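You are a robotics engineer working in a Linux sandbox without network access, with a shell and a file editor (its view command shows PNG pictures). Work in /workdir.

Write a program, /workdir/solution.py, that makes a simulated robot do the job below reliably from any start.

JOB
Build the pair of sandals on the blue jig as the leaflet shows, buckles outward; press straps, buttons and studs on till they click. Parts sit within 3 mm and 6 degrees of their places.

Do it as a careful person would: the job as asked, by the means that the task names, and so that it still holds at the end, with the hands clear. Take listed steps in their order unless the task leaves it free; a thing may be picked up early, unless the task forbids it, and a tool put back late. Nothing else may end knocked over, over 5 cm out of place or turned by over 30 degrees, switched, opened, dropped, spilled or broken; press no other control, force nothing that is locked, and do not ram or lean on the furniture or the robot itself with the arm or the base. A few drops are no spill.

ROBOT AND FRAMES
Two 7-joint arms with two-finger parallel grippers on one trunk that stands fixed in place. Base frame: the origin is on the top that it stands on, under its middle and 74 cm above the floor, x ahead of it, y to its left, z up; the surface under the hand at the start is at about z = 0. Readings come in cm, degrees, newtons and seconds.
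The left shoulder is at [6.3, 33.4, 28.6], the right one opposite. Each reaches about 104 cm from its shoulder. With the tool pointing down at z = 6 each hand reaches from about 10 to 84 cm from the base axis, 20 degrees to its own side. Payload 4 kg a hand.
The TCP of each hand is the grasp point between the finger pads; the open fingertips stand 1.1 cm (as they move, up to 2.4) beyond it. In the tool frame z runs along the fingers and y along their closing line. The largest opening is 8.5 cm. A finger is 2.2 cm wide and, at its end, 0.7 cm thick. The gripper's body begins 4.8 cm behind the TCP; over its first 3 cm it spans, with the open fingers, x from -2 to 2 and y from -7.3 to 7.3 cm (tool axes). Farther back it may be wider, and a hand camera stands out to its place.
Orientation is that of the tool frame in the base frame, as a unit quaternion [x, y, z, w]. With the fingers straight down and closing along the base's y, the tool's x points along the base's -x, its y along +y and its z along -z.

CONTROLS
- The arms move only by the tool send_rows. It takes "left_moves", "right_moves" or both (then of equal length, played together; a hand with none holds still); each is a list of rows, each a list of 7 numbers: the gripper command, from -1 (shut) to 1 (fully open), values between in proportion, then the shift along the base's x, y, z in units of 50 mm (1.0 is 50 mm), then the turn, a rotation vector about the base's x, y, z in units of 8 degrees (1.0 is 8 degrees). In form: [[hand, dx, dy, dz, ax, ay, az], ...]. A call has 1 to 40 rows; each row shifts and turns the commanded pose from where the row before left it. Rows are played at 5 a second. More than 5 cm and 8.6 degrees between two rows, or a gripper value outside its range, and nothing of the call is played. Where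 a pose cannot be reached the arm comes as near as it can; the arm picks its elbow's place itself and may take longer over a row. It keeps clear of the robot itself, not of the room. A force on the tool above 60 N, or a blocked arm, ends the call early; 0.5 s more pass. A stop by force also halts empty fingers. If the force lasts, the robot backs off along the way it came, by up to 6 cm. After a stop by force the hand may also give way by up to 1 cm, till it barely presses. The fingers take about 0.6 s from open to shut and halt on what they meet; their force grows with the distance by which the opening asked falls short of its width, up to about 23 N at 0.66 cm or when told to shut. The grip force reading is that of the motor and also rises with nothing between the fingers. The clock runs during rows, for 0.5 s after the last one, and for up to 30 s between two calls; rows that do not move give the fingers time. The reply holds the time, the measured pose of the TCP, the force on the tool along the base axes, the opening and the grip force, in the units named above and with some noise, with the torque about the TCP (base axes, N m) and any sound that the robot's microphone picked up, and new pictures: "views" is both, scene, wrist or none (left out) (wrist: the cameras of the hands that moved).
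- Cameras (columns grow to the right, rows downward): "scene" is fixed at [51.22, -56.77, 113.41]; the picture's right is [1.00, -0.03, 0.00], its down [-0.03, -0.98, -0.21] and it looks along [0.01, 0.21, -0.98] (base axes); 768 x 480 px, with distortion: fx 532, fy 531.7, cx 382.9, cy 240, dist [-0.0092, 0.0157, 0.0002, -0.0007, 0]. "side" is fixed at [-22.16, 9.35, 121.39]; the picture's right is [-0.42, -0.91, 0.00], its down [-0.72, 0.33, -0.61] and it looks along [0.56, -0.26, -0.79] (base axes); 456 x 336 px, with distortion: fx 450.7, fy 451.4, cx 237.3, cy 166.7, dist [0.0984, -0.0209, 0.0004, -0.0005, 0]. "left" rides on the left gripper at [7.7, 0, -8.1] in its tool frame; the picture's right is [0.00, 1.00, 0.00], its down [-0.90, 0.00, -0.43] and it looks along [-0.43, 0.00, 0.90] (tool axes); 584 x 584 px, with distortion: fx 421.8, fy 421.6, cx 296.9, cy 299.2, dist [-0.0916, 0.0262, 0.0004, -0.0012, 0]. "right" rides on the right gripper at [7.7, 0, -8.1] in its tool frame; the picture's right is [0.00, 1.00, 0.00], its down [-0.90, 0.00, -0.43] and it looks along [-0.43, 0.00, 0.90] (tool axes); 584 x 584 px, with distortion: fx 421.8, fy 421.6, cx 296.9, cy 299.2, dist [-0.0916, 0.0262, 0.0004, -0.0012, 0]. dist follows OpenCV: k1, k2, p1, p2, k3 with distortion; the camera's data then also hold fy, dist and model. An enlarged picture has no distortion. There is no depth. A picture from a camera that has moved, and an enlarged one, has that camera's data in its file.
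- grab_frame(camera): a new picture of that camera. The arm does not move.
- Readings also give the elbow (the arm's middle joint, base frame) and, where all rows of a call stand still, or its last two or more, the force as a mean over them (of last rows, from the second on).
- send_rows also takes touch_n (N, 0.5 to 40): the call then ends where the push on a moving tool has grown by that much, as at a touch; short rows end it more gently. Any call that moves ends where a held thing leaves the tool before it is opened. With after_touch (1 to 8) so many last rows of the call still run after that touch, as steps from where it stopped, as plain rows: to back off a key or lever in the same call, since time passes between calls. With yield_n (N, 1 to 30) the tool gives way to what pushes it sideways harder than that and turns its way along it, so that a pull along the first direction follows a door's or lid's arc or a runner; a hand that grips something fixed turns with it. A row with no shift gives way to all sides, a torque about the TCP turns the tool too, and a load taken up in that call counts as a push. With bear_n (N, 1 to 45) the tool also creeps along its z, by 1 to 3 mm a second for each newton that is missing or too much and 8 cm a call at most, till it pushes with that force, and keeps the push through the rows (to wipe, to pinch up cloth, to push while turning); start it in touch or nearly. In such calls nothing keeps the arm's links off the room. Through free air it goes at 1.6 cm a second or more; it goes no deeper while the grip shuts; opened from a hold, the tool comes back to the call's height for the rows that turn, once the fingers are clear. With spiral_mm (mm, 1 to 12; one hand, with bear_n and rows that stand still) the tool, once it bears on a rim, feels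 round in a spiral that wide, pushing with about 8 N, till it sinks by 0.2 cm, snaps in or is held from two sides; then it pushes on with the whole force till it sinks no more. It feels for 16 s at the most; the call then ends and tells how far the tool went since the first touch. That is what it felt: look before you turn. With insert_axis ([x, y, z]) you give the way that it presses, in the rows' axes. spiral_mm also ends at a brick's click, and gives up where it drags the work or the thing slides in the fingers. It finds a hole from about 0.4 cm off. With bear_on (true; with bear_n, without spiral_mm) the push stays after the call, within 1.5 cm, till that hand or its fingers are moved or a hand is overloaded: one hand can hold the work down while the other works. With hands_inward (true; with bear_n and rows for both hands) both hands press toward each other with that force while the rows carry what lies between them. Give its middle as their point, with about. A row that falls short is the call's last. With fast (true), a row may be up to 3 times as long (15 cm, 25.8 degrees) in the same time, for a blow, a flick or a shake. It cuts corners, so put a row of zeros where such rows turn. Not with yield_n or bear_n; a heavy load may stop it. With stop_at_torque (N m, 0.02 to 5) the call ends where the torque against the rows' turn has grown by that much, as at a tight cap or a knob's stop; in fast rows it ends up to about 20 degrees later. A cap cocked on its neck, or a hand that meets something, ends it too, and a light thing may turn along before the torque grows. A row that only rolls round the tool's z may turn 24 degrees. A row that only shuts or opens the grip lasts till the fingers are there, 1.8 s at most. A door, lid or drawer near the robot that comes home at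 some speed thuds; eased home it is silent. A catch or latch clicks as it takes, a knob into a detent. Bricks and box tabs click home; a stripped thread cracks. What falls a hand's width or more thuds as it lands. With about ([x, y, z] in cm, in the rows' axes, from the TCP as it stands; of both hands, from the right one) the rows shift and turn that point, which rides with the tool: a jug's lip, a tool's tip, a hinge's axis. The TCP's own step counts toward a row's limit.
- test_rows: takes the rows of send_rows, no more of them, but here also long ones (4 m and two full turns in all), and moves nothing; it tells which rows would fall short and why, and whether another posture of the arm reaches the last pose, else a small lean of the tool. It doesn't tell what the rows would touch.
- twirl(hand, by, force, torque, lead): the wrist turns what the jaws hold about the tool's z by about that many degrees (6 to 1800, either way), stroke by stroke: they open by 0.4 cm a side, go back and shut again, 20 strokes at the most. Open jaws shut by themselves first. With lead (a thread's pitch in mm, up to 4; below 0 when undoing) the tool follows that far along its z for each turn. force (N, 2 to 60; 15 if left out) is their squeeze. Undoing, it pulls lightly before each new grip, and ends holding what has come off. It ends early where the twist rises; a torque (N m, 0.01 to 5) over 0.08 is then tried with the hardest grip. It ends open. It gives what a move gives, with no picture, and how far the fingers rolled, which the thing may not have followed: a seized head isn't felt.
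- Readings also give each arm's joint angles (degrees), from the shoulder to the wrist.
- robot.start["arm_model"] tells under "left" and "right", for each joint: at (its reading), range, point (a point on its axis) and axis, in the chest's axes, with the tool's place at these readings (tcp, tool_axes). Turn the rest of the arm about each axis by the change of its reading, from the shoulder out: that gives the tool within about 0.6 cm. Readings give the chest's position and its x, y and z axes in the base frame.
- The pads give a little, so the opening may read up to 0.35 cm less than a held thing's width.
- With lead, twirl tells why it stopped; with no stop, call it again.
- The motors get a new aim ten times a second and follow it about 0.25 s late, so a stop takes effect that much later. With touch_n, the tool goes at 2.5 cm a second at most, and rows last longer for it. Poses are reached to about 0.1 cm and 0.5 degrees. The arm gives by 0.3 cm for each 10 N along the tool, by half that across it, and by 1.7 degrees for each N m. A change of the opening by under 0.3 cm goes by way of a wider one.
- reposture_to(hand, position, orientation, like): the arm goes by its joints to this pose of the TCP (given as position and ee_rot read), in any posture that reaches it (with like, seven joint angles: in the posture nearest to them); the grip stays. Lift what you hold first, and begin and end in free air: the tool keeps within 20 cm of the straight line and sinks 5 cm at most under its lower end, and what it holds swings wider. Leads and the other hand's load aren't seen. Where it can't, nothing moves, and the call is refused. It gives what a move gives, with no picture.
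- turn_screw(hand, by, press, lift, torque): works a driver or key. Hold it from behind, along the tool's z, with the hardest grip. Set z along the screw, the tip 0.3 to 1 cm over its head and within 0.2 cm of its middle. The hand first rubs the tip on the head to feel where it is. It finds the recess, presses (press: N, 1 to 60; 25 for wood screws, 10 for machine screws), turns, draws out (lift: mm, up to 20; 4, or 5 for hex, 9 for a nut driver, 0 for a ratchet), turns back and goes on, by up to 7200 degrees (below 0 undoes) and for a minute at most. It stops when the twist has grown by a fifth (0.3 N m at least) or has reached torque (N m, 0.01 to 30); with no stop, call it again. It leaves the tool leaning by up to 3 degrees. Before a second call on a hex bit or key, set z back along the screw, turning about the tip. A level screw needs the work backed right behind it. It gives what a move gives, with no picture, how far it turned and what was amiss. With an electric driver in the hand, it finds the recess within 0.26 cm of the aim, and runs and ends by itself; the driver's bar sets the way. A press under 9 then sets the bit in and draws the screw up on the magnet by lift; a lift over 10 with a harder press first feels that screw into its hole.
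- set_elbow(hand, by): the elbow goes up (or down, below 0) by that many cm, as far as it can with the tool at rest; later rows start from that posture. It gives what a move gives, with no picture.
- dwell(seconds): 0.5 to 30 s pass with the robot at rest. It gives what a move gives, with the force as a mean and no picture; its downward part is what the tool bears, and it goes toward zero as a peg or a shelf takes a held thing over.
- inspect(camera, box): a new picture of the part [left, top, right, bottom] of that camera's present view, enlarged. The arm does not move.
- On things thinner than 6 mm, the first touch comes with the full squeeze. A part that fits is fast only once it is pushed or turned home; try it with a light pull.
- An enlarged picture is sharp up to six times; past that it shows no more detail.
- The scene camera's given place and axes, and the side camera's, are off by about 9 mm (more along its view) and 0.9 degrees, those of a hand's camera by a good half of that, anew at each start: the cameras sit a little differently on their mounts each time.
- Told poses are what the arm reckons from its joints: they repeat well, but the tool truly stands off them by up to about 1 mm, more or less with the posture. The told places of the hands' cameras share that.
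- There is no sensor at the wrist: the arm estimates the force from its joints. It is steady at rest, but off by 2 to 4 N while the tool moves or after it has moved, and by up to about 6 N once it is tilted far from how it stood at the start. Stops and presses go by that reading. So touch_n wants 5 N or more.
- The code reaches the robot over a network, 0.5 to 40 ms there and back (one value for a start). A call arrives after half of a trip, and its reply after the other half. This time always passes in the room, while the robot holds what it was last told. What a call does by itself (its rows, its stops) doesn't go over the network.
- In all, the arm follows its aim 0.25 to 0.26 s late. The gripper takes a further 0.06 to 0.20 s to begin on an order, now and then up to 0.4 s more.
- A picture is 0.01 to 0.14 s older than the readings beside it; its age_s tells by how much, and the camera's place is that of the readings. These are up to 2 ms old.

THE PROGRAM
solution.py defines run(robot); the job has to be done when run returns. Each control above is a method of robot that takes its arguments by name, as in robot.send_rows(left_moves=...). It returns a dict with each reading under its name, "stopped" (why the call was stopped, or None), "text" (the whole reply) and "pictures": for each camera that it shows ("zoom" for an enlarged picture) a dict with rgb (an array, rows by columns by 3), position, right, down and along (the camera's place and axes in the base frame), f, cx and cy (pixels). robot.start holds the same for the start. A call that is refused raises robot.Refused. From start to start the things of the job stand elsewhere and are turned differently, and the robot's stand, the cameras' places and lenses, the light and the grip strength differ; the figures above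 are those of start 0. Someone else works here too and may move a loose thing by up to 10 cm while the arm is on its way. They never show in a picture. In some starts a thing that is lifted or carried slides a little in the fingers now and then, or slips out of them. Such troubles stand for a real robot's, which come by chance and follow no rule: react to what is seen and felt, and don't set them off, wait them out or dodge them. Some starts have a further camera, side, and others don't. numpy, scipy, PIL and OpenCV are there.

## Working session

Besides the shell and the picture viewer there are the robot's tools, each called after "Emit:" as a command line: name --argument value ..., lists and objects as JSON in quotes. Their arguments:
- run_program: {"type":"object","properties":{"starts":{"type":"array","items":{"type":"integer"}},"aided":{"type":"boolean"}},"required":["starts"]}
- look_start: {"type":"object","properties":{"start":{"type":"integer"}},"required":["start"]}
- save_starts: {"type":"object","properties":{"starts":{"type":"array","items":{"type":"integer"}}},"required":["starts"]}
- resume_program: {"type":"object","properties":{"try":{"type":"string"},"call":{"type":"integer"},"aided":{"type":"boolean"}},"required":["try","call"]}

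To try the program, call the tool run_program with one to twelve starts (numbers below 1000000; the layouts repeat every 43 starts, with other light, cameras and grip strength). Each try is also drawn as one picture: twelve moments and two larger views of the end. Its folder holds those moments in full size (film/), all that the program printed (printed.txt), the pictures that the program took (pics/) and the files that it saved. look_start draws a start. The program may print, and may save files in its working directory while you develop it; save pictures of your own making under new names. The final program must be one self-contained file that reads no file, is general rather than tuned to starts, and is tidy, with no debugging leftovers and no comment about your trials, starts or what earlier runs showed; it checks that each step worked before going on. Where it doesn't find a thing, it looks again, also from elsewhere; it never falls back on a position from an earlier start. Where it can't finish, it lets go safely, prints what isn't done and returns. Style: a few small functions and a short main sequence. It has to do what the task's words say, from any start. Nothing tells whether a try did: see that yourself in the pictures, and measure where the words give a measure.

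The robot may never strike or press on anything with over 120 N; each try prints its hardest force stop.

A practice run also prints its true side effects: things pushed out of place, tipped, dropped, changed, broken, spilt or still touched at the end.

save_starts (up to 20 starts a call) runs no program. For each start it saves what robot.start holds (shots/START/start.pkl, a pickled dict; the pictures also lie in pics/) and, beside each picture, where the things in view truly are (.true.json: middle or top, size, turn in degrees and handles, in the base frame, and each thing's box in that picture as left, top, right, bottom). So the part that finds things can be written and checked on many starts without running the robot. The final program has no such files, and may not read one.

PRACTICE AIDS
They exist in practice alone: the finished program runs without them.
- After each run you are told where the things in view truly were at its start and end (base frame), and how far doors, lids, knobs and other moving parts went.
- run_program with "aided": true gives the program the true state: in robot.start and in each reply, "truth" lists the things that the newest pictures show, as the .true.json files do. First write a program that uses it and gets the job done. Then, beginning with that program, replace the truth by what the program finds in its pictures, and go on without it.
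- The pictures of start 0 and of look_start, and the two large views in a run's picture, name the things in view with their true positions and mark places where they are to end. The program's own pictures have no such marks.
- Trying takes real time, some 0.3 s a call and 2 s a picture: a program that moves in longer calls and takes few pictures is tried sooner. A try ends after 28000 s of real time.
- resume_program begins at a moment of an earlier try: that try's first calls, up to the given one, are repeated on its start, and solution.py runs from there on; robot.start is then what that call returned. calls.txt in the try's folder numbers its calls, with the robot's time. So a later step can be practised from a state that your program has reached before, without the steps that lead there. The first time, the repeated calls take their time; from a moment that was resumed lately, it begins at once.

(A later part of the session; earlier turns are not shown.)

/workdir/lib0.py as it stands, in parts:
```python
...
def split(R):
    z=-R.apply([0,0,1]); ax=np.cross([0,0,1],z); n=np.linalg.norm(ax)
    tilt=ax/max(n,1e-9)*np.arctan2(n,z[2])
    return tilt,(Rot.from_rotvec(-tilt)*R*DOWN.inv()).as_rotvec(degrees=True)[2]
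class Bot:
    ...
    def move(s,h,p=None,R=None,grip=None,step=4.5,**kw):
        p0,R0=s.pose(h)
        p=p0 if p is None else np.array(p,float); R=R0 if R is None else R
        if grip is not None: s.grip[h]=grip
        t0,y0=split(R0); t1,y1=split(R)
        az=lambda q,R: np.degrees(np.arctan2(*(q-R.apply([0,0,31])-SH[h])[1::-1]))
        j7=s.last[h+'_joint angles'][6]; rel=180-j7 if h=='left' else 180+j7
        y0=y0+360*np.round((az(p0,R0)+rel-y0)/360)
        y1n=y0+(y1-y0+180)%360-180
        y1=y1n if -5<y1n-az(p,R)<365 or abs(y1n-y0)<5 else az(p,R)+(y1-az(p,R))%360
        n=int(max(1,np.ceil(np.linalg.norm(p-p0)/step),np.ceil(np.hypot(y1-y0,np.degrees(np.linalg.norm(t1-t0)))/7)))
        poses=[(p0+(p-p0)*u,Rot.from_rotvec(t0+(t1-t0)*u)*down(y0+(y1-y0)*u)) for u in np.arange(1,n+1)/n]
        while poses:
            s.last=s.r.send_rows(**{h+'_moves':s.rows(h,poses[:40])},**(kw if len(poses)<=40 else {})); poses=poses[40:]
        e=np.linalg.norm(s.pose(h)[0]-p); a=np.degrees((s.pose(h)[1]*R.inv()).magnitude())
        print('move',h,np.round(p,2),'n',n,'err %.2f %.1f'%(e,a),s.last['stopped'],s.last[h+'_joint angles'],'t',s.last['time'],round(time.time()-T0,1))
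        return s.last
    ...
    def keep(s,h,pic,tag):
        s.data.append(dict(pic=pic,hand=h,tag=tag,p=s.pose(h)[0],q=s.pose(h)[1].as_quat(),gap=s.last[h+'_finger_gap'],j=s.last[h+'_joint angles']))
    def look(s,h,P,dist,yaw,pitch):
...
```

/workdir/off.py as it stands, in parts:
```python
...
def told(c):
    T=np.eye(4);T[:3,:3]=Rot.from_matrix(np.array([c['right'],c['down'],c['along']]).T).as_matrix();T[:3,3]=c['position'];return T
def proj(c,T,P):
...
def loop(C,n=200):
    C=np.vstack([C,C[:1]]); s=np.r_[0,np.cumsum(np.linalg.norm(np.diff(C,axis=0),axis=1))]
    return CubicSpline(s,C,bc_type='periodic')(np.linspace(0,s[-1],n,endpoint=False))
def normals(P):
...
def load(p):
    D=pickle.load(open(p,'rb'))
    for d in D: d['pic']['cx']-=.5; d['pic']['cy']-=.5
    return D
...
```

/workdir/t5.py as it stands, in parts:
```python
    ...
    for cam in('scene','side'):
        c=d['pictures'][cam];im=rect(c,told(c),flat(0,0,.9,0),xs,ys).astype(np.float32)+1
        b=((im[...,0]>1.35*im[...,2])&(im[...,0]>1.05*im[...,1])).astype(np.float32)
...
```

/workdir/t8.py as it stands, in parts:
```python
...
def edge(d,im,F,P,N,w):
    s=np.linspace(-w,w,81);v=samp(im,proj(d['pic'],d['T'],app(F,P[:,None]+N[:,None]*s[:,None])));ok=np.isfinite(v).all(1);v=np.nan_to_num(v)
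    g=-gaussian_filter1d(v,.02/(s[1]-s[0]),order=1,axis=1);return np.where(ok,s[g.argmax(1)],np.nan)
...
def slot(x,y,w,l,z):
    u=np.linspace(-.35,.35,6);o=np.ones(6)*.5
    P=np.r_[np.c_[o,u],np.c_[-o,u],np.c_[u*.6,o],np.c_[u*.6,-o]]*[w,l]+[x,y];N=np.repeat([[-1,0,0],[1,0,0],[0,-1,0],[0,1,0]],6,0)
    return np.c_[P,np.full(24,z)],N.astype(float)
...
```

View /workdir/v/m.png

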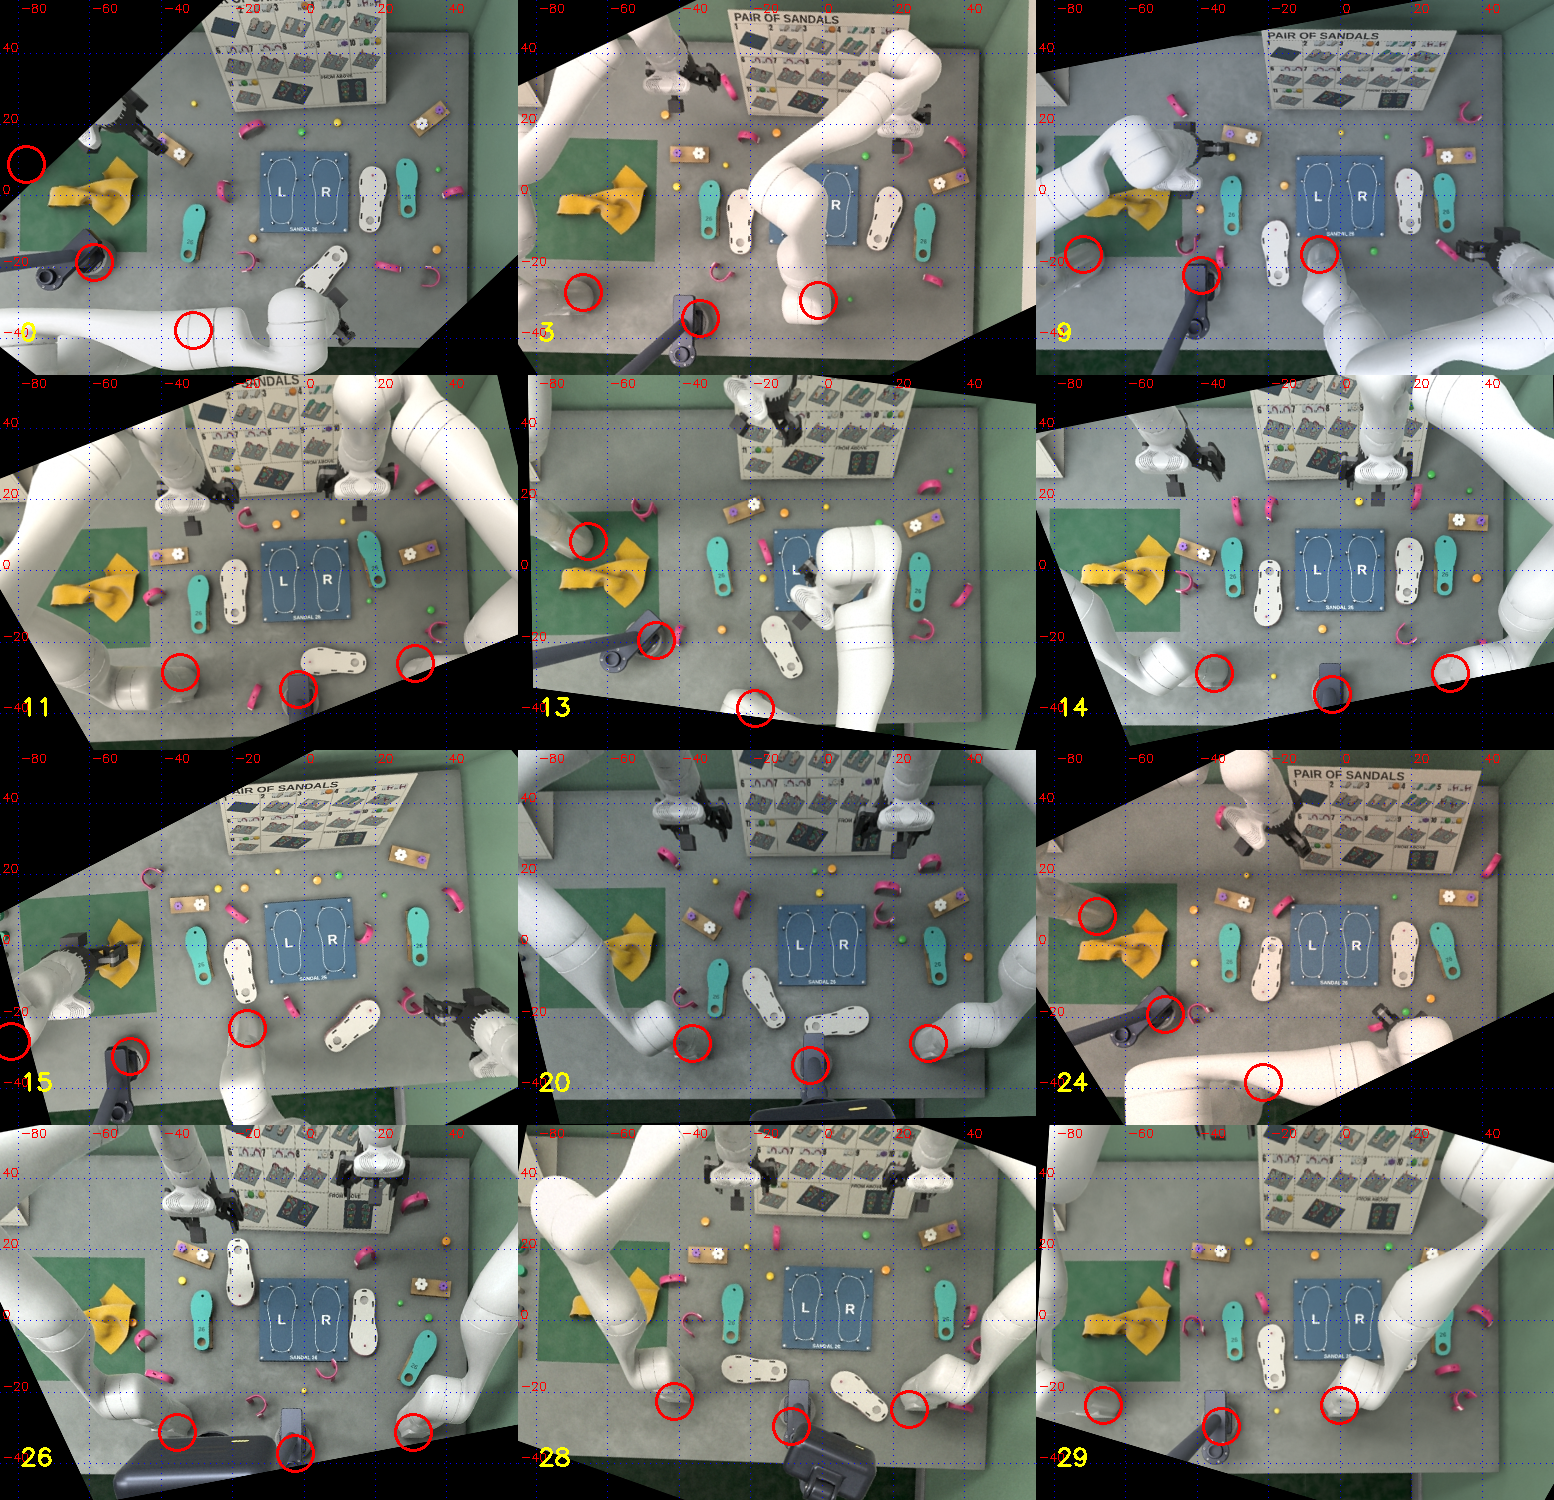

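```bash
mkdir -p /workdir/src; cd /workdir/src
cat > a_shapes.py <<'E'
"""Build a pair of sandals on the blue jig, in the order that the leaflet shows.

Lengths are in cm and angles in degrees. A pose is a 4 x 4 matrix, in the base frame
unless its name says otherwise.
"""
from dataclasses import dataclass, field, replace
from functools import cached_property, lru_cache
from itertools import product

import cv2
import numpy as np
from numpy.linalg import inv, norm
from scipy.interpolate import CubicSpline
from scipy.ndimage import gaussian_filter1d
from scipy.optimize import least_squares
from scipy.spatial import ConvexHull
from scipy.spatial.transform import Rotation

X, Y, Z = np.eye(3)


class Setback(Exception):
    """A step did not work out as it was tried."""


# ---------------------------------------------------------------- geometry

def frame(shift=(0, 0, 0), turn=(0, 0, 0)):
    """The pose with this origin and this rotation vector."""
    pose = np.eye(4)
    pose[:3, :3] = cv2.Rodrigues(np.radians(turn))[0]
    pose[:3, 3] = shift
    return pose


def apply(pose, points):
    return np.asarray(points) @ pose[:3, :3].T + pose[:3, 3]


def origin(pose):
    return pose[:3, 3]


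def turn_of(pose):
    return Rotation.from_matrix(pose[:3, :3]).as_rotvec(degrees=True)


def raised(pose, height):
    return frame(height * Z) @ pose


def unit(vectors):
    return vectors / (norm(vectors, axis=-1, keepdims=True) + 1e-12)


def heading(angle):
    return np.array([np.cos(np.radians(angle)), np.sin(np.radians(angle)), 0])


def block(low, high):
    return np.array(list(product(*zip(low, high))), float)


def circle(radius, centre, count=32):
    return np.array([centre + radius * heading(a) for a in np.arange(count) * 360 / count])


def lathe(*profile):
    """The corners of a round body, from pairs of radius and height."""
    return np.vstack([circle(radius, height * Z) for radius, height in profile])


def smooth_loop(points, height, count):
    points = np.vstack([points, points[:1]])
    run = np.r_[0, np.cumsum(norm(np.diff(points, axis=0), axis=1))]
    spline = CubicSpline(run, points, bc_type='periodic')
    return np.c_[spline(np.linspace(0, run[-1], count, endpoint=False)), np.full(count, height)]


# ---------------------------------------------------------------- the parts

@dataclass
class Grip:
    """Where the fingers take a part, in the part's own frame."""
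    point: tuple            # midway between the fingertips
    angle: float            # heading of the closing line
    width: float
    span: float = 0.0       # how far to either side the pads have to bear
    mounts: bool = True     # False: good only for bringing the part nearer


@dataclass(eq=False)
class Shape:
    """A kind of thing. Its frame lies under it, y toward the toe, x outward on the right foot."""
    name: str
    colour: str
    solids: list                # convex pieces, as their corners
    rims: np.ndarray = None     # edges of a flat top; without them the silhouette is used
    grips: list = field(default_factory=list)
    period: float = 360         # a turn by this much changes nothing
    levels: tuple = (0.0,)      # heights at which it is laid out
    buckle: np.ndarray = None

    @cached_property
    def corners(self):
        return np.vstack(self.solids)

    @cached_property
    def centre(self):
        return (self.corners.min(0) + self.corners.max(0)) / 2

    @cached_property
    def size(self):
        return np.ptp(self.corners, axis=0)

    @cached_property
    def mirrored(self):
        flip = np.array([-1, 1, 1])
        return replace(
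            self, name=self.name.replace('right', 'left'),
            solids=[solid * flip for solid in self.solids],
            rims=None if self.rims is None else self.rims * np.r_[flip, flip, 1],
            grips=[replace(g, point=g.point * flip, angle=-g.angle) for g in self.grips],
            buckle=None if self.buckle is None else self.buckle * flip)


def rim(loop, wall=0.0, offset=0.0):
    """Rows of point, outward normal and depth of like-coloured wall; holes run clockwise."""
    outward = unit(np.cross(np.roll(loop, -1, 0) - np.roll(loop, 1, 0), Z))
    return np.c_[loop + offset * outward, outward, np.full(len(loop), wall)]


def oblong(centre, width, length, spacing):
    corners = centre + np.array([[1, -1, 0], [1, 1, 0], [-1, 1, 0], [-1, -1, 0]]) * [width / 2, length / 2, 0]
    return np.vstack([np.linspace(a, b, round(norm(b - a) / spacing), endpoint=False)
                      for a, b in zip(corners, np.roll(corners, -1, 0))])


def slabs(loop):
    """Convex slices of the body under a flat outline."""
    cuts = np.linspace(loop[:, 1].min(), loop[:, 1].max(), 8)
    tops = [loop[(loop[:, 1] > a - 0.2) & (loop[:, 1] < b + 0.2)] for a, b in zip(cuts, cuts[1:])]
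    return [np.vstack([top, top * [1, 1, 0]]) for top in tops]


def section(centre, across, along, width, thickness=0.36, bevel=0.09):
    """The bevelled cross-section of a strap."""
    return np.array([centre + i * (thickness / 2 - a) * across + j * (width / 2 - b) * along
                     for i, j, (a, b) in product((1, -1), (1, -1), ((bevel, 0), (0, bevel)))])


def band(path, along, width):
    across = unit(np.cross(np.gradient(path, axis=0), along))
    cuts = [section(point, normal, along, width) for point, normal in zip(path, across)]
    return [np.vstack(pair) for pair in zip(cuts, cuts[1:])]


def leg(foot, across, along, width, height):
    return np.vstack([section(foot, across, along, width - 0.18, 0.18, 0.04),
                      section(foot + 0.25 * Z, across, along, width),
                      section(foot + height * Z, across, along, width)])


def half_oval(power):
    angle = np.linspace(0, np.pi, 19)
    radius = (abs(np.cos(angle)) ** power + np.sin(angle) ** power) ** (-1 / power)
    return radius * np.cos(angle), radius * np.sin(angle)


SOLE_LINE = np.array([
    [0.09, -8.61], [1.62, -8.29], [2.66, -7.3], [3.14, -5.2], [3.13, -2.8], [3.35, -0.41], [3.83, 1.99],
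    [4.02, 3.82], [3.6, 6.11], [2.61, 7.98], [1.04, 9.01], [-0.65, 9.24], [-2.29, 8.57], [-3.34, 6.9],
    [-3.69, 4.71], [-3.47, 2.62], [-2.91, 0.22], [-2.76, -2.19], [-2.84, -4.89], [-2.5, -7.12], [-1.45, -8.26]])
BED_LINE = np.array([
    [-0.05, -8.08], [1.17, -7.77], [1.81, -6.91], [2.04, -5.4], [2.04, -3.4], [2.19, -1.2], [2.57, 0.71],
    [2.98, 3.2], [2.68, 5.49], [1.87, 7.07], [0.8, 7.84], [-0.6, 8.07], [-1.8, 7.55], [-2.54, 6.3],
    [-2.84, 4.3], [-2.6, 2.3], [-2.03, 0.11], [-1.95, -2.2], [-2.03, -4.6], [-1.99, -6.6], [-1.36, -7.73]])
SLOTS = [(-3.179, 4.492), (3.273, 3.653), (-2.371, -0.279), (2.507, -1.111), (-2.408, -4.801), (2.387, -5.33)]
POCKET = np.array([-0.011, -5.858, 0])


def jig_shape():
    line = smooth_loop(SOLE_LINE + [6, 0], 0.9, 90)
    rims = [rim(loop[::way], offset=-0.09) for loop in (line, line * [-1, 1, 1]) for way in (1, -1)]
    rims.append(rim(oblong([0, 0.25, 0.9], 24.6, 22.6, 1.5), wall=0.9))
    return Shape('jig', 'blue', [block((-12.3, -11.05, 0), (12.3, 11.55, 0.9))], np.vstack(rims))


def sole_shape():
    loop = apply(frame(turn=-0.45 * Z), smooth_loop(SOLE_LINE - [0.165, 0.32], 1.8, 200))
    slots = [oblong([x, y, 1.8], 0.46, 1.6, 0.12) for x, y in SLOTS]
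    slots.append(oblong([-0.036, -8.343, 1.8], 1.3, 0.46, 0.12))
    rims = np.vstack([rim(loop)] + [rim(slot[::-1]) for slot in slots])
    return Shape('right sole', 'white', slabs(loop), rims, [Grip((0.02, y, 0.6), 0, 5.95, 0.5) for y in (-3, -4.3)])


def footbed_shape():
    loop = smooth_loop(BED_LINE, 0.6, 240)
    x, y = loop[:, 0], loop[:, 1]
    loop[:, 0] = np.clip(x, np.where(y < 0.85, -2.03, x), np.where(y < 0, 2.23, np.inf))
    holes = circle(1.15, POCKET + 0.6 * Z, 48), circle(0.36, [-0.24, 6.52, 0.6], 16)
    rims = np.vstack([rim(loop, 0.6)] + [rim(hole[::-1], 0.6) for hole in holes])
    return Shape('right footbed', 'teal', slabs(loop), rims, [Grip((0.04, -3.4, 0.15), 0, 4.05, 0.5)], levels=(1.7, 0.0))


def arch_shape(name, half_span, crown, post):
    x, z = half_oval(2.66)
    x, z = np.r_[1, x, -1], np.r_[1.3, 1.69 + (crown - 1.69) * z, 1.3]
    foot = np.array([half_span, -0.42, 0])
    solids = band(np.outer(x, foot) + np.outer(z, Z), Y, 1.8)
    solids += [leg(foot, X, Y, 1.5, 1.3), leg(-foot, X, Y, 1.5, 1.3), lathe((0.7, crown), (0.7, crown + 0.25)),
               lathe((0.25, crown + 0.25), (0.25, post - 0.2), (0.18, post))]
    skew = np.degrees(np.arctan2(foot[1], foot[0]))
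    grips = [Grip((0.14, 0, 1.3), 0, 2 * half_span + 0.64, 0.3), Grip((0, 0, crown - 0.8), 90 + skew, 1.8, 0.5, False)]
    return Shape(name, 'pink', solids, grips=grips, buckle=foot + [0.25, 0, 1.95])


def heel_shape():
    x, y = half_oval(2.1)
    foot, back = np.array([2.4, -0.265, 0]), np.array([-0.026, -3.278, 0])
    path = np.vstack([foot + 0.75 * Y, np.c_[2.4 * x, -0.62 - 2.66 * y, 0 * x], 0.75 * Y - foot]) + 4.4 * Z
    solids = band(path, Z, 1.6) + [leg(foot, X, Y, 1.5, 4.4), leg(-foot, X, Y, 1.5, 4.4), leg(back, Y, X, 1.2, 4.4)]
    grips = [Grip((0.14, -0.2, 2.8), 0, 5.44, 0.3), Grip(back + 3.8 * Z, 90, 0.45, 0.3, False)]
    return Shape('right heel strap', 'pink', solids, grips=grips, buckle=foot + [0.25, 0, 4.4])


def flower_shape(name, colour, reach, petal):
    leaf = lathe((petal, 0), (petal, 0.35), (petal - 0.13, 0.5))
    solids = [leaf + reach * heading(a) for a in range(0, 360, 60)] + [lathe((reach, 0), (reach, 0.5))]
    grips = [Grip((0, 0, 0.05), a, np.sqrt(3) * reach + 2 * petal, reach / 2) for a in (30, 90, 150)]
    return Shape(name, colour, solids, grips=grips, period=60, levels=(1.7, 0.0))


def round_shape(name, colour, grip_height, *profile):
    width = 2 * max(radius for radius, _ in profile)
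    grips = [Grip((0, 0, grip_height), a, width) for a in range(0, 180, 30)]
    return Shape(name, colour, [lathe(*profile)], grips=grips, period=30)


def cap_shape(name, colour, radius):
    return round_shape(f'{colour} {name}', colour, 0.3,
                       (radius, 0), (radius, 0.85), (0.83 * radius, 1.08), (0.3 * radius, 1.21))


def pair(shape):
    return shape.mirrored, shape


JIG = jig_shape()
SOLES = pair(sole_shape())
CUSHION = round_shape('heel cushion', 'orange', 0.75, (1.0, 0), (1.1, 0.25), (1.1, 1.22))
FOOTBEDS = pair(footbed_shape())
HEEL_STRAPS = pair(heel_shape())
MIDDLE_STRAPS = pair(arch_shape('right middle strap', 2.44, 5.75, 6.7))
TOE_STRAPS = pair(arch_shape('right toe strap', 3.23, 4.25, 6.2))
LARGE_FLOWER = flower_shape('large flower', 'white', 1.03, 0.64)
SMALL_FLOWER = flower_shape('small flower', 'purple', 0.74, 0.45)
BUTTONS = cap_shape('button', 'yellow', 0.7), cap_shape('button', 'green', 0.7)
STUDS = cap_shape('stud', 'yellow', 1.0), cap_shape('stud', 'green', 1.0)
PARTS = [*SOLES, CUSHION, *FOOTBEDS, *HEEL_STRAPS, *MIDDLE_STRAPS, *TOE_STRAPS,
         LARGE_FLOWER, SMALL_FLOWER, *BUTTONS, *STUDS]


@dataclass(eq=False)
class Thing:
    shape: Shape
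    pose: np.ndarray
    support: float = 0.0        # the share of its edges that were found where they belong

    @property
    def centre(self):
        return apply(self.pose, self.shape.centre)


E
cat > b_vision.py <<'E'
# ---------------------------------------------------------------- seeing

HUES = {'pink': (312, 358), 'orange': (20, 56), 'yellow': (38, 72), 'green': (95, 152),
        'teal': (156, 188), 'blue': (192, 230), 'purple': (248, 304)}


def sample(image, pixels):
    """The image's values at these pixels; NaN outside of it."""
    grid = pixels.reshape(len(pixels), -1, 2).astype(np.float32)
    values = cv2.remap(image, grid, None, cv2.INTER_LINEAR, borderValue=np.nan)
    return values.reshape(pixels.shape[:-1] + image.shape[2:])


def paint(image, pixels, value):
    hull = cv2.convexHull(np.clip(16 * pixels, -3e5, 3e5).round().astype(np.int32))
    cv2.fillConvexPoly(image, hull, float(value), shift=4)


def colour_gains(rgb):
    """Factors that make the table grey."""
    pixels = rgb[::4, ::4].reshape(-1, 3) + 1.0
    pixels = pixels[(pixels.max(1) > 70) & (pixels.max(1) < 240)]
    dullness = pixels.min(1) / pixels.max(1)
    grey = np.median(unit(pixels[dullness >= np.median(dullness)]), axis=0)
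    return grey.mean() / grey


class View:
    """An undistorted picture, the pose of its camera and the bodies that stand right before it."""

    def __init__(self, picture, pose, gains=None, fingers=()):
        rgb = np.asarray(picture['rgb'])
        self.gains = colour_gains(rgb) if gains is None else gains
        self.rgb = cv2.GaussianBlur((rgb * self.gains / 255).astype(np.float32), (0, 0), 0.8)
        self.focal = picture['f']
        self.middle = np.array([picture['cx'], picture['cy']]) - 0.5
        self.pose, self.fingers, self.channels = pose, fingers, {}

    def project(self, points):
        local = apply(inv(self.pose), points)
        return self.middle + self.focal * local[..., :2] / np.maximum(local[..., 2:], 0.5)

    def on_level(self, pixels, height):
        rays = np.insert((pixels - self.middle) / self.focal, 2, 1, axis=-1) @ self.pose[:3, :3].T
        return origin(self.pose) + rays * (height - self.pose[2, 3]) / np.minimum(rays[..., 2:], -0.01)

    def scale(self, point):
        """Pixels to the cm at this point."""
        return self.focal / max(apply(inv(self.pose), point)[2], 1)

    def blank(self, value=0):
        return np.full(self.rgb.shape[:2], value, np.float32)

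    def channel(self, colour):
        """How much each pixel has this colour, from 0 to 1."""
        if colour not in self.channels:
            hue, saturation, value = cv2.split(cv2.cvtColor(self.rgb, cv2.COLOR_RGB2HSV))
            if colour == 'white':
                share = value * np.clip(1.1 - 2 * saturation, 0, 1)
                share = np.clip(share / np.percentile(share, 99.7), 0, 1)
            else:
                low, high = HUES[colour]
                off = abs((hue - (low + high) / 2 + 180) % 360 - 180) - (high - low) / 2
                share = (np.clip(0.5 - off / 8, 0, 1) * np.clip((saturation - 0.1) / 0.25, 0, 1)
                         * np.clip(saturation * value / 0.06 - 0.5, 0, 1))
            self.channels[colour] = share.astype(np.float32)
        return self.channels[colour]


class Sight:
    """A view in one colour, with what the fingers and the other things hide in it."""

    def __init__(self, view, colour, others=()):
        self.view, self.colour, self.image = view, colour, view.channel(colour)
        self.height, self.alike = view.blank(-9), view.blank()
        pieces = [(apply(thing.pose, solid), thing.shape.colour) for thing in others for solid in thing.shape.solids]
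        for piece, tint in sorted(pieces, key=lambda entry: entry[0][:, 2].max()):
            pixels = view.project(piece)
            paint(self.height, pixels, piece[:, 2].max())
            paint(self.alike, pixels, tint == colour)
        for finger in view.fingers:
            paint(self.height, view.project(finger), 99)
        self.height, self.alike = (cv2.dilate(image, np.ones((7, 7))) for image in (self.height, self.alike))

    def rim_points(self, thing):
        rims = thing.shape.rims
        points, outward = apply(thing.pose, rims[:, :3]), rims[:, 3:6] @ thing.pose[:3, :3].T
        wall_shows = ((origin(self.view.pose) - points) * outward).sum(1) > 0
        points = points - np.outer(rims[:, 6] * wall_shows, thing.pose[:3, 2])
        ahead = points + 0.01 * np.cross(outward, thing.pose[:3, 2])
        return points, unit(self.view.project(ahead) - self.view.project(points))[:, ::-1] * [1, -1]

    def silhouette_points(self, thing):
        own, points, normals = self.view.blank(-99), [], []
        spacing = max(1.5, 0.08 * self.view.scale(thing.centre))
        for piece in sorted((apply(thing.pose, solid) for solid in thing.shape.solids), key=lambda p: p[:, 2].max()):
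            pixels = self.view.project(piece)
            paint(own, pixels, piece[:, 2].max())
            ring = cv2.convexHull(pixels.astype(np.float32), returnPoints=False)[:, 0]
            ring = np.r_[ring, ring[0]]
            sides = np.diff(pixels[ring], axis=0)
            run = np.r_[0, np.cumsum(norm(sides, axis=1))]
            index, part = np.divmod(np.interp(np.arange(0, run[-1], spacing), run, np.arange(len(run))), 1)
            index, part = index.astype(int), part[:, None]
            points.append(piece[ring[index]] * (1 - part) + piece[ring[index + 1]] * part)
            normals.append(unit(sides[index])[:, ::-1] * [1, -1])
        points, normals = np.vstack(points), np.vstack(normals)
        outer = sample(own - self.height, self.view.project(points) + 1.5 * normals) < -0.01
        return points[outer], normals[outer]

    def contour(self, thing):
        """The points of the thing's outline that should show, and their normals in the picture."""
        points, normals = self.silhouette_points(thing) if thing.shape.rims is None else self.rim_points(thing)
        if len(points) == 0:
            return points, normals
        pixels = self.view.project(points) + 2 * normals
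        shows = (sample(self.height, pixels) < points[:, 2] + 0.1) & (sample(self.alike, pixels) < 0.5)
        return points[shows], normals[shows]

    def edges(self, thing, reach):
        """Outline points, for each the plane from the camera through the nearest edge, and if there is one."""
        points, normals = self.contour(thing)
        if len(points) == 0:
            return points, points, np.zeros(0, bool)
        view = self.view
        reach = max(reach * view.scale(thing.centre), 3)
        step = max(reach / 20, 0.7)
        offsets = step * np.arange(-22, 23)
        pixels = view.project(points)
        profiles = sample(self.image, pixels[:, None] + normals[:, None] * offsets[:, None])
        fall = np.nan_to_num(-gaussian_filter1d(profiles, max(1, 1.3 / step), order=1)) * max(1, 1.5 / step)
        peaks = (fall[:, 1:-1] >= fall[:, :-2]) & (fall[:, 1:-1] > fall[:, 2:]) & (abs(offsets[1:-1]) <= reach)
        merit = np.minimum(fall[:, 1:-1], 0.12) * (peaks & (fall[:, 1:-1] > 0.03)) / (1 + 2 * (offsets[1:-1] / reach) ** 2)
        rows, best = np.arange(len(points)), merit.argmax(1) + 1
        before, at, after = (fall[rows, best + k] for k in (-1, 0, 1))
        shift = offsets[best] + step * np.clip((before - after) / (2 * (before - 2 * at + after) - 1e-9), -1, 1)
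        found = (pixels + normals * shift[:, None] - view.middle) / view.focal
        planes = unit(np.c_[normals, -(normals * found).sum(1)]) @ view.pose[:3, :3].T
        return points, planes, merit.max(1) > 0

    def support(self, thing):
        """The share of the thing's outline at which the picture has an edge."""
        tolerance = max(0.05, 1.0 / self.view.scale(thing.centre))
        points, planes, found = self.edges(thing, 2 * tolerance)
        near = abs(((points - origin(self.view.pose)) * planes).sum(1)) < tolerance
        return (found & near).sum() / max(len(points), 12)

    def blobs(self):
        """Patches of the colour that no known thing explains: mask, middle pixel and area in cm²."""
        mask = (self.image > (0.78 if self.colour == 'white' else 0.6)) & (self.alike < 0.5) & (self.height < 99)
        count, labels, stats, middles = cv2.connectedComponentsWithStats(mask.astype(np.uint8))
        for k in range(1, count):
            area = stats[k, cv2.CC_STAT_AREA] / self.view.scale(self.view.on_level(middles[k], 1)) ** 2
            if area > 0.6 and stats[k, cv2.CC_STAT_AREA] > 25:
                yield labels == k, middles[k], area


def fit(thing, sights, slack, reach, axes=np.eye(4)):
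    """The thing, moved till its outline lies on the edges in the pictures.

    slack tells how far it is likely to be off: along the given axes, then about them.
    """
    pivot = frame(thing.centre, turn_of(axes))
    start, twist = inv(pivot) @ thing.pose, np.zeros(6)
    stiffness = 1 / (np.array(slack, float) + 1e-4) ** 2
    for span in np.geomspace(reach, 0.1, 6):
        normal, pull = np.diag(stiffness), -stiffness * twist
        for sight in sights:
            points, planes, found = sight.edges(thing, span)
            misses = ((points - origin(sight.view.pose)) * planes).sum(1)
            slopes = np.c_[planes @ axes[:3, :3], np.radians(np.cross(points - thing.centre, planes)) @ axes[:3, :3]]
            blur = max(span / 3, 0.7 / sight.view.scale(thing.centre))
            weights = found / (1 + (misses / blur) ** 2) * 3e4 / max(len(points), 30)
            normal += slopes.T * weights @ slopes
            pull -= slopes.T * weights @ misses
        twist += np.linalg.solve(normal, pull)
        thing = replace(thing, pose=pivot @ frame(twist[:3], twist[3:]) @ start)
    return replace(thing, support=min(sight.support(thing) for sight in sights))


ON_TABLE = (2, 2, 0.03, 0, 0, 20)


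def overlay(view, shape, lie, mask, middle):
    """The shape laid over a patch as it lies in this pose, and how well it covers the patch."""
    thing = Thing(shape, lie)
    thing.pose = frame(view.on_level(middle, thing.centre[2]) - thing.centre) @ lie
    zoom = 56 / (norm(shape.size) * view.scale(thing.centre))
    warp = np.c_[zoom * np.eye(2), 48 - zoom * middle]
    patch, stencil = cv2.warpAffine(mask, warp, (96, 96)), np.zeros((64, 64), np.float32)
    pixels = 32 + zoom * (view.project(apply(thing.pose, shape.corners)) - middle)
    for piece in np.split(pixels, np.cumsum([len(solid) for solid in shape.solids])[:-1]):
        paint(stencil, piece, 1)
    _, shared, _, corner = cv2.minMaxLoc(cv2.matchTemplate(patch, stencil, cv2.TM_CCORR))
    spot = view.on_level(middle + (np.array(corner) - 16) / zoom, thing.centre[2])
    return Thing(shape, frame(spot - thing.centre) @ thing.pose, shared / (patch.sum() + stencil.sum() - shared))


def recognise(sight, shapes):
    """The things of these shapes that show in a sight."""
    for mask, middle, area in sight.blobs():
        guesses, mask = [], mask.astype(np.float32)
        for shape in shapes:
            if not 0.04 < area / norm(shape.size) ** 2 < 0.75:
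                continue
            for level in shape.levels:
                turns = range(0, 180 if shape.buckle is not None else shape.period, 10 if shape.period > 30 else 30)
                ring = [overlay(sight.view, shape, frame(level * Z, a * Z), mask, middle) for a in turns]
                guesses += [b for a, b, c in zip(np.roll(ring, 1), ring, np.roll(ring, -1))
                            if b.support >= max(a.support, c.support, 0.35)]
        guesses = sorted(guesses, key=lambda guess: -guess.support)[:8]
        fits = [fit(guess, [sight], ON_TABLE, norm(guess.shape.size) / 16)
                for guess in guesses if guess.support > 0.75 * guesses[0].support]
        if fits:
            yield max(fits, key=lambda thing: thing.support)


E
cat > c_arm.py <<'E'
# ---------------------------------------------------------------- the arms

UPPER_ARM, FOREARM, HAND = 42.08, 31.43, 30.95
JOINT_LOW = np.array([-170, -40, -180, 8, -165, -113, -168])
JOINT_HIGH = np.array([170, 115, 180, 141, 165, 113, 168])
WIDE_OPEN = 8.5


def camera_pose(picture):
    axes = np.array([picture['right'], picture['down'], picture['along']], float).T
    return frame(picture['position'], turn_of(axes))


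def fingertip(gap):
    """How far the fingertips stand beyond the TCP."""
    return np.sqrt(5.75 ** 2 - (gap / 2 - 0.55) ** 2) - 3.3


def finger_blocks(gap):
    """Pads, their backing and the knuckles, in the tool frame."""
    tip, inner = fingertip(gap), gap / 2
    one = [block((-1.1, inner, tip - 3.75), (1.1, inner + 0.7, tip)),
           block((-1.1, inner + 0.3, tip - 4.2), (1.1, inner + 1.4, tip - 0.65)),
           block((-1.9, inner + 0.3, -7.8), (1.9, inner + 3.1, tip - 4.2))]
    return one + [piece * [1, -1, 1] for piece in one]


@lru_cache(maxsize=None)
def hand_points(gap):
    """Points all over the hand, in the tool frame, and the room that each wants around it."""
    body = [block((-2, -6.3, -9.5), (2, 6.3, -4.8)), block((-5.2, -3.8, -17), (4, 3.8, -8)),
            block((6.4, -2.2, -11.3), (9.8, 2.2, -8)), block((4, -4.5, -16.3), (7.8, 4.5, -13.5))]
    rows = []
    for pieces, spacing, room in ((finger_blocks(gap), 1.2, 0.3), (body, 2.5, 0.8)):
        for piece in pieces:
            ticks = [np.linspace(a, b, int((b - a) / spacing) + 2) for a, b in zip(piece.min(0), piece.max(0))]
            rows += [(*point, room) for point in product(*ticks)]
    return np.array(rows)


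class Arm:
    """One arm with its gripper and camera."""

    def __init__(self, robot, name):
        self.robot, self.name, self.reply = robot, name, robot.start
        side = 1 if name == 'left' else -1
        self.signs = np.array([-side, 1, side, 1, side, 1, side])
        self.shoulder = np.array([6, 33 * side, 28.57])
        self.lens = robot.start['pictures'][name]
        self.mount = inv(self.tool) @ camera_pose(self.lens)
        self.gains, self.opening = None, WIDE_OPEN

    def reading(self, key):
        return np.array(self.reply[f'{self.name}_{key}'], float)

    @property
    def tool(self):
        return frame(self.reading('position'), Rotation.from_quat(self.reading('ee_rot')).as_rotvec(degrees=True))

    @property
    def gap(self):
        return float(np.clip(self.reading('finger_gap'), 0, WIDE_OPEN))

    @property
    def joints(self):
        return self.reading('joint angles') * self.signs

    def posture(self, tool):
        """The joint angles for a tool pose with the elbow up, or None where it is out of reach."""
        wrist = apply(tool, -HAND * Z) - self.shoulder
        bend = np.arccos(np.clip((wrist @ wrist - UPPER_ARM ** 2 - FOREARM ** 2) / (2 * UPPER_ARM * FOREARM), -1, 1))
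        lean = np.arccos(unit(wrist)[2]) - np.arctan2(FOREARM * np.sin(bend), UPPER_ARM + FOREARM * np.cos(bend))
        swing, lean, bend = np.degrees([np.arctan2(wrist[1], wrist[0]), lean, bend])
        rest = frame(turn=-(lean + bend) * Y) @ frame(turn=-swing * Z) @ tool
        twist, nod, roll = np.degrees([np.arctan2(rest[1, 2], rest[0, 2]), np.arccos(np.clip(rest[2, 2], -1, 1)),
                                       np.arctan2(-rest[2, 1], rest[2, 0])])
        if abs(twist) > 110:
            twist, nod, roll = twist % 360 - 180, -nod, roll % 360 - 180
        joints = np.array([swing, lean, 0, bend, twist, nod, roll])
        return joints if np.all((joints > JOINT_LOW) & (joints < JOINT_HIGH)) else None

    def skeleton(self, joints):
        """The tool pose at these joint angles, and balls (place, radius) that cover the links."""
        link, places = frame(self.shoulder), [self.shoulder * [1, 1, 0], self.shoulder]
        for k, length in enumerate((UPPER_ARM, FOREARM, HAND / 2)):
            link = link @ frame(turn=joints[2 * k] * Z) @ frame(turn=joints[2 * k + 1] * Y) @ frame(length * Z)
            places.append(origin(link))
        balls = np.vstack([np.linspace(a, b, 8) for a, b in zip(places, places[1:])])
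        return link @ frame(HAND / 2 * Z, (joints[6] + 180) * Z), np.c_[balls, np.repeat([5, 6.5, 6, 5.5], 8)]

    def swing(self, joints):
        """Go by the joints to this posture."""
        tool, _ = self.skeleton(joints)
        self.reply = self.robot.reposture_to(
            hand=self.name, position=origin(tool).tolist(), like=(joints * self.signs).tolist(),
            orientation=Rotation.from_matrix(tool[:3, :3]).as_quat().tolist())

    def send(self, steps, **options):
        """Play rows of shift and turn; True if they all ran."""
        rows = [[2 * self.opening / WIDE_OPEN - 1, *(step / [5, 5, 5, 8, 8, 8])] for step in np.array(steps, float)]
        self.reply = self.robot.send_rows(**{f'{self.name}_moves': np.array(rows).tolist()}, **options)
        return not self.reply['stopped']

    def slide(self, goal, pace=2.5, **options):
        """Go straight to a tool pose, by at most pace cm a row."""
        way = np.r_[origin(goal) - origin(self.tool), turn_of(goal @ inv(self.tool))]
        count = min(int(max(norm(way[:3]) / pace, norm(way[3:]) / 5)) + 1, 39)
        return self.send([way / count] * count + [np.zeros(6)], **options)

    def open_to(self, opening):
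        self.opening = min(opening, WIDE_OPEN)
        self.send(np.zeros((2, 6)))

    def picture(self, point, width):
        """A view from the hand's camera of about this width around a point."""
        camera, lens = self.tool @ self.mount, self.lens
        side = len(lens['rgb'])
        local = apply(inv(camera), point)
        ray = local[:2] / local[2]
        middle = [lens['cx'], lens['cy']] + lens['f'] * ray * (1 + lens['dist'][0] * min(ray @ ray, 1))
        size = int(np.clip(lens['f'] * width / local[2], side / 6, side))
        left, top = np.clip(middle - size / 2, 0, side - size).astype(int).tolist()
        reply = self.robot.inspect(camera=self.name, box=[left, top, left + size, top + size])
        fingers = [apply(self.tool, piece + 0.08 * np.sign(piece - piece.mean(0))) for piece in finger_blocks(self.gap)]
        return View(reply['pictures']['zoom'], camera, self.gains, fingers)


E
cat > d_bench.py <<'E'
# ---------------------------------------------------------------- the workbench

POLE = [Thing(Shape('pole', 'black', [block(low, high)]), np.eye(4)) for low, high in (
    ((-4.5, -4.5, 0), (4.5, 4.5, 5)), ((-3, -3, 0), (3, 3, 10)), ((-11, -2.7, 9), (7.2, 2.7, 12)),
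    ((-14, -4, 9), (-5, 4, 60)))]
REST = np.array([0, 0, 0, 72, 0, 110, 0])


def room_around(balls, things):
    """How far each ball (place, radius) stays from the boxes round the things."""
    inverse = np.array([inv(thing.pose @ frame(thing.shape.centre)) for thing in things])
    halves = np.array([thing.shape.size / 2 for thing in things])
    local = balls[:, :3] @ inverse[:, :3, :3].transpose(0, 2, 1) + inverse[:, None, :3, 3]
    return norm(np.maximum(abs(local) - halves[:, None], 0), axis=2).min(0) - balls[:, 3]


class Bench:
    """Both arms and all that is known to stand around them."""

    def __init__(self, robot):
        self.robot = robot
        self.arms = [Arm(robot, 'left'), Arm(robot, 'right')]
        self.fixtures, self.loose, self.mounted = list(POLE), [], []
        self.jig = None

    def other(self, arm):
        return self.arms[arm is self.arms[0]]

    def clearance(self, arm, joints, gap=WIDE_OPEN, ignore=()):
        """The least room that the arm has to spare in a posture."""
        tool, links = arm.skeleton(joints)
        hand = hand_points(round(gap, 1))
        balls = np.vstack([np.c_[apply(tool, hand[:, :3]), hand[:, 3]], links[9:]])
        low = balls[balls[:, 2] < 12]
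        parts = [thing for thing in self.loose + self.mounted if thing not in ignore
                 and norm(thing.centre - origin(tool)) < 16 + norm(thing.shape.size) / 2]
        robot = np.vstack([self.other(arm).skeleton(REST)[1], links[:8]])
        apart = norm(balls[:len(hand):3, None, :3] - robot[:, :3], axis=2) - robot[:, 3] - 1
        rooms = [room_around(balls, self.fixtures).min(), apart.min(), (balls[:, 2] - balls[:, 3])[balls[:, 3] > 0.5].min()]
        if parts and len(low):
            rooms.append(room_around(low, parts).min())
        return min(rooms)

    def travel(self, arm, joints):
        """Take the arm through free air to a posture, with the other arm out of the way."""
        idle = self.other(arm)
        if joints[1] != REST[1] and abs(idle.joints - REST)[:6].max() > 10:
            self.park(idle)
        self.swing(arm, joints)

    def swing(self, arm, joints, depth=2):
        try:
            arm.swing(joints)
        except self.robot.Refused as refusal:
            if depth == 0:
                raise Setback(f'the {arm.name} arm finds no way') from refusal
            self.swing(arm, (arm.joints + joints) / 2, depth - 1)
            self.swing(arm, joints, depth - 1)

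    def park(self, arm):
        self.travel(arm, np.r_[REST[:6], np.clip(arm.joints[6], -150, 150)])

    def look(self, point, width, eyes, arms=None):
        """A view of a point from the handiest of the eyes, given as pairs of place and cost."""
        options = []
        for arm, (eye, cost), roll in product(arms or self.arms, eyes, range(0, 360, 30)):
            ahead = unit(point - eye)
            across = unit(np.cross(ahead, heading(roll)))
            aim = np.eye(4)
            aim[:3] = np.c_[np.cross(across, ahead), across, ahead, eye]
            joints = arm.posture(aim @ frame(turn=17 * Y) @ frame(-origin(arm.mount)))
            if joints is not None:
                options.append((cost + abs(joints - arm.joints).max() + strain(joints), arm, joints))
        for _, arm, joints in sorted(options, key=lambda option: option[0]):
            if self.clearance(arm, joints) > 3:
                try:
                    self.travel(arm, joints)
                except Setback:
                    continue
                return arm, arm.picture(point, width)
        raise Setback('there is no place to look from')


def strain(joints):
    """A cost that grows near the joints' limits, with the elbow drawn back and with the wrist straight."""
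    spare = np.minimum(joints - JOINT_LOW, JOINT_HIGH - joints)
    return 3 * (np.maximum(12 - spare, 0).sum() + max(-joints[1], 0) + max(15 - abs(joints[5]), 0))


def eyes_round(point, distance, slant):
    """Places to look from; those whose line of sight leans by about slant cost least."""
    return [(point + distance * (np.sin(np.radians(lean)) * heading(a) + np.cos(np.radians(lean)) * Z), 4 * abs(lean - slant))
            for lean in (5, 20, 35, 50) for a in range(0, 360, 30)]


def jig_sightings(robot):
    """Places of large blue patches in the first pictures, the likeliest first."""
    patches = []
    for picture in robot.start['pictures'].values():
        view = View(picture, camera_pose(picture))
        view.channels['blue'] = cv2.morphologyEx(view.channel('blue'), cv2.MORPH_CLOSE, np.ones((7, 7)))
        patches += [(area, view.on_level(middle, 1)) for _, middle, area in Sight(view, 'blue').blobs()]
    return [place for area, place in sorted(patches, key=lambda patch: -patch[0])
            if area > 30 and 12 < place[0] and norm(place) < 90]


def find_jig(bench):
    ahead = [40 * heading(a) for a in (0, -45, 45)]
    for place in jig_sightings(bench.robot)[:3] + ahead:
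        arm, view = bench.look(place, 70, eyes_round(place, 48, 5))
        sight = Sight(view, 'blue')
        found = [jig for jig in recognise(sight, [JIG]) if jig.support > 0.3]
        if found:
            bench.jig = found[0]
            return arm
    raise Setback('the jig is nowhere to be seen')


def calibrate(bench, arm):
    """Find how the hand's camera truly sits, and the jig's exact pose, from views of the jig."""
    views, tools, seen = [], [], []
    for _ in range(4):
        pass


E
python3 - <<'E'
import pickle
d=pickle.load(open('/workdir/shots/0/start.pkl','rb'))
print({k:(v if k!='rgb' else (v.shape,v.dtype)) for k,v in d['pictures']['left'].items()}); print(d['arm_model']['left']['range'])
E
```

```text
{'position': array([29.93, -0.96, 33.07]), 'right': array([ 4.e-04,  1.e+00, -1.e-03]), 'down': array([9.028e-01, 1.000e-04, 4.301e-01]), 'along': array([ 0.4301, -0.0011, -0.9028]), 'f': 421.8, 'cx': 296.9, 'cy': 299.2, 'fy': 421.6, 'dist': array([-0.0916,  0.0262,  0.0004, -0.0012,  0.    ]), 'model': 'radial', 'age_s': 0.05, 'rgb': ((584, 584, 3), dtype('uint8'))}
[[-175.0, 175.0], [-126.0, 126.0], [-175.0, 175.0], [2.0, 145.0], [-175.0, 175.0], [-117.0, 117.0], [-175.0, 175.0]]
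```

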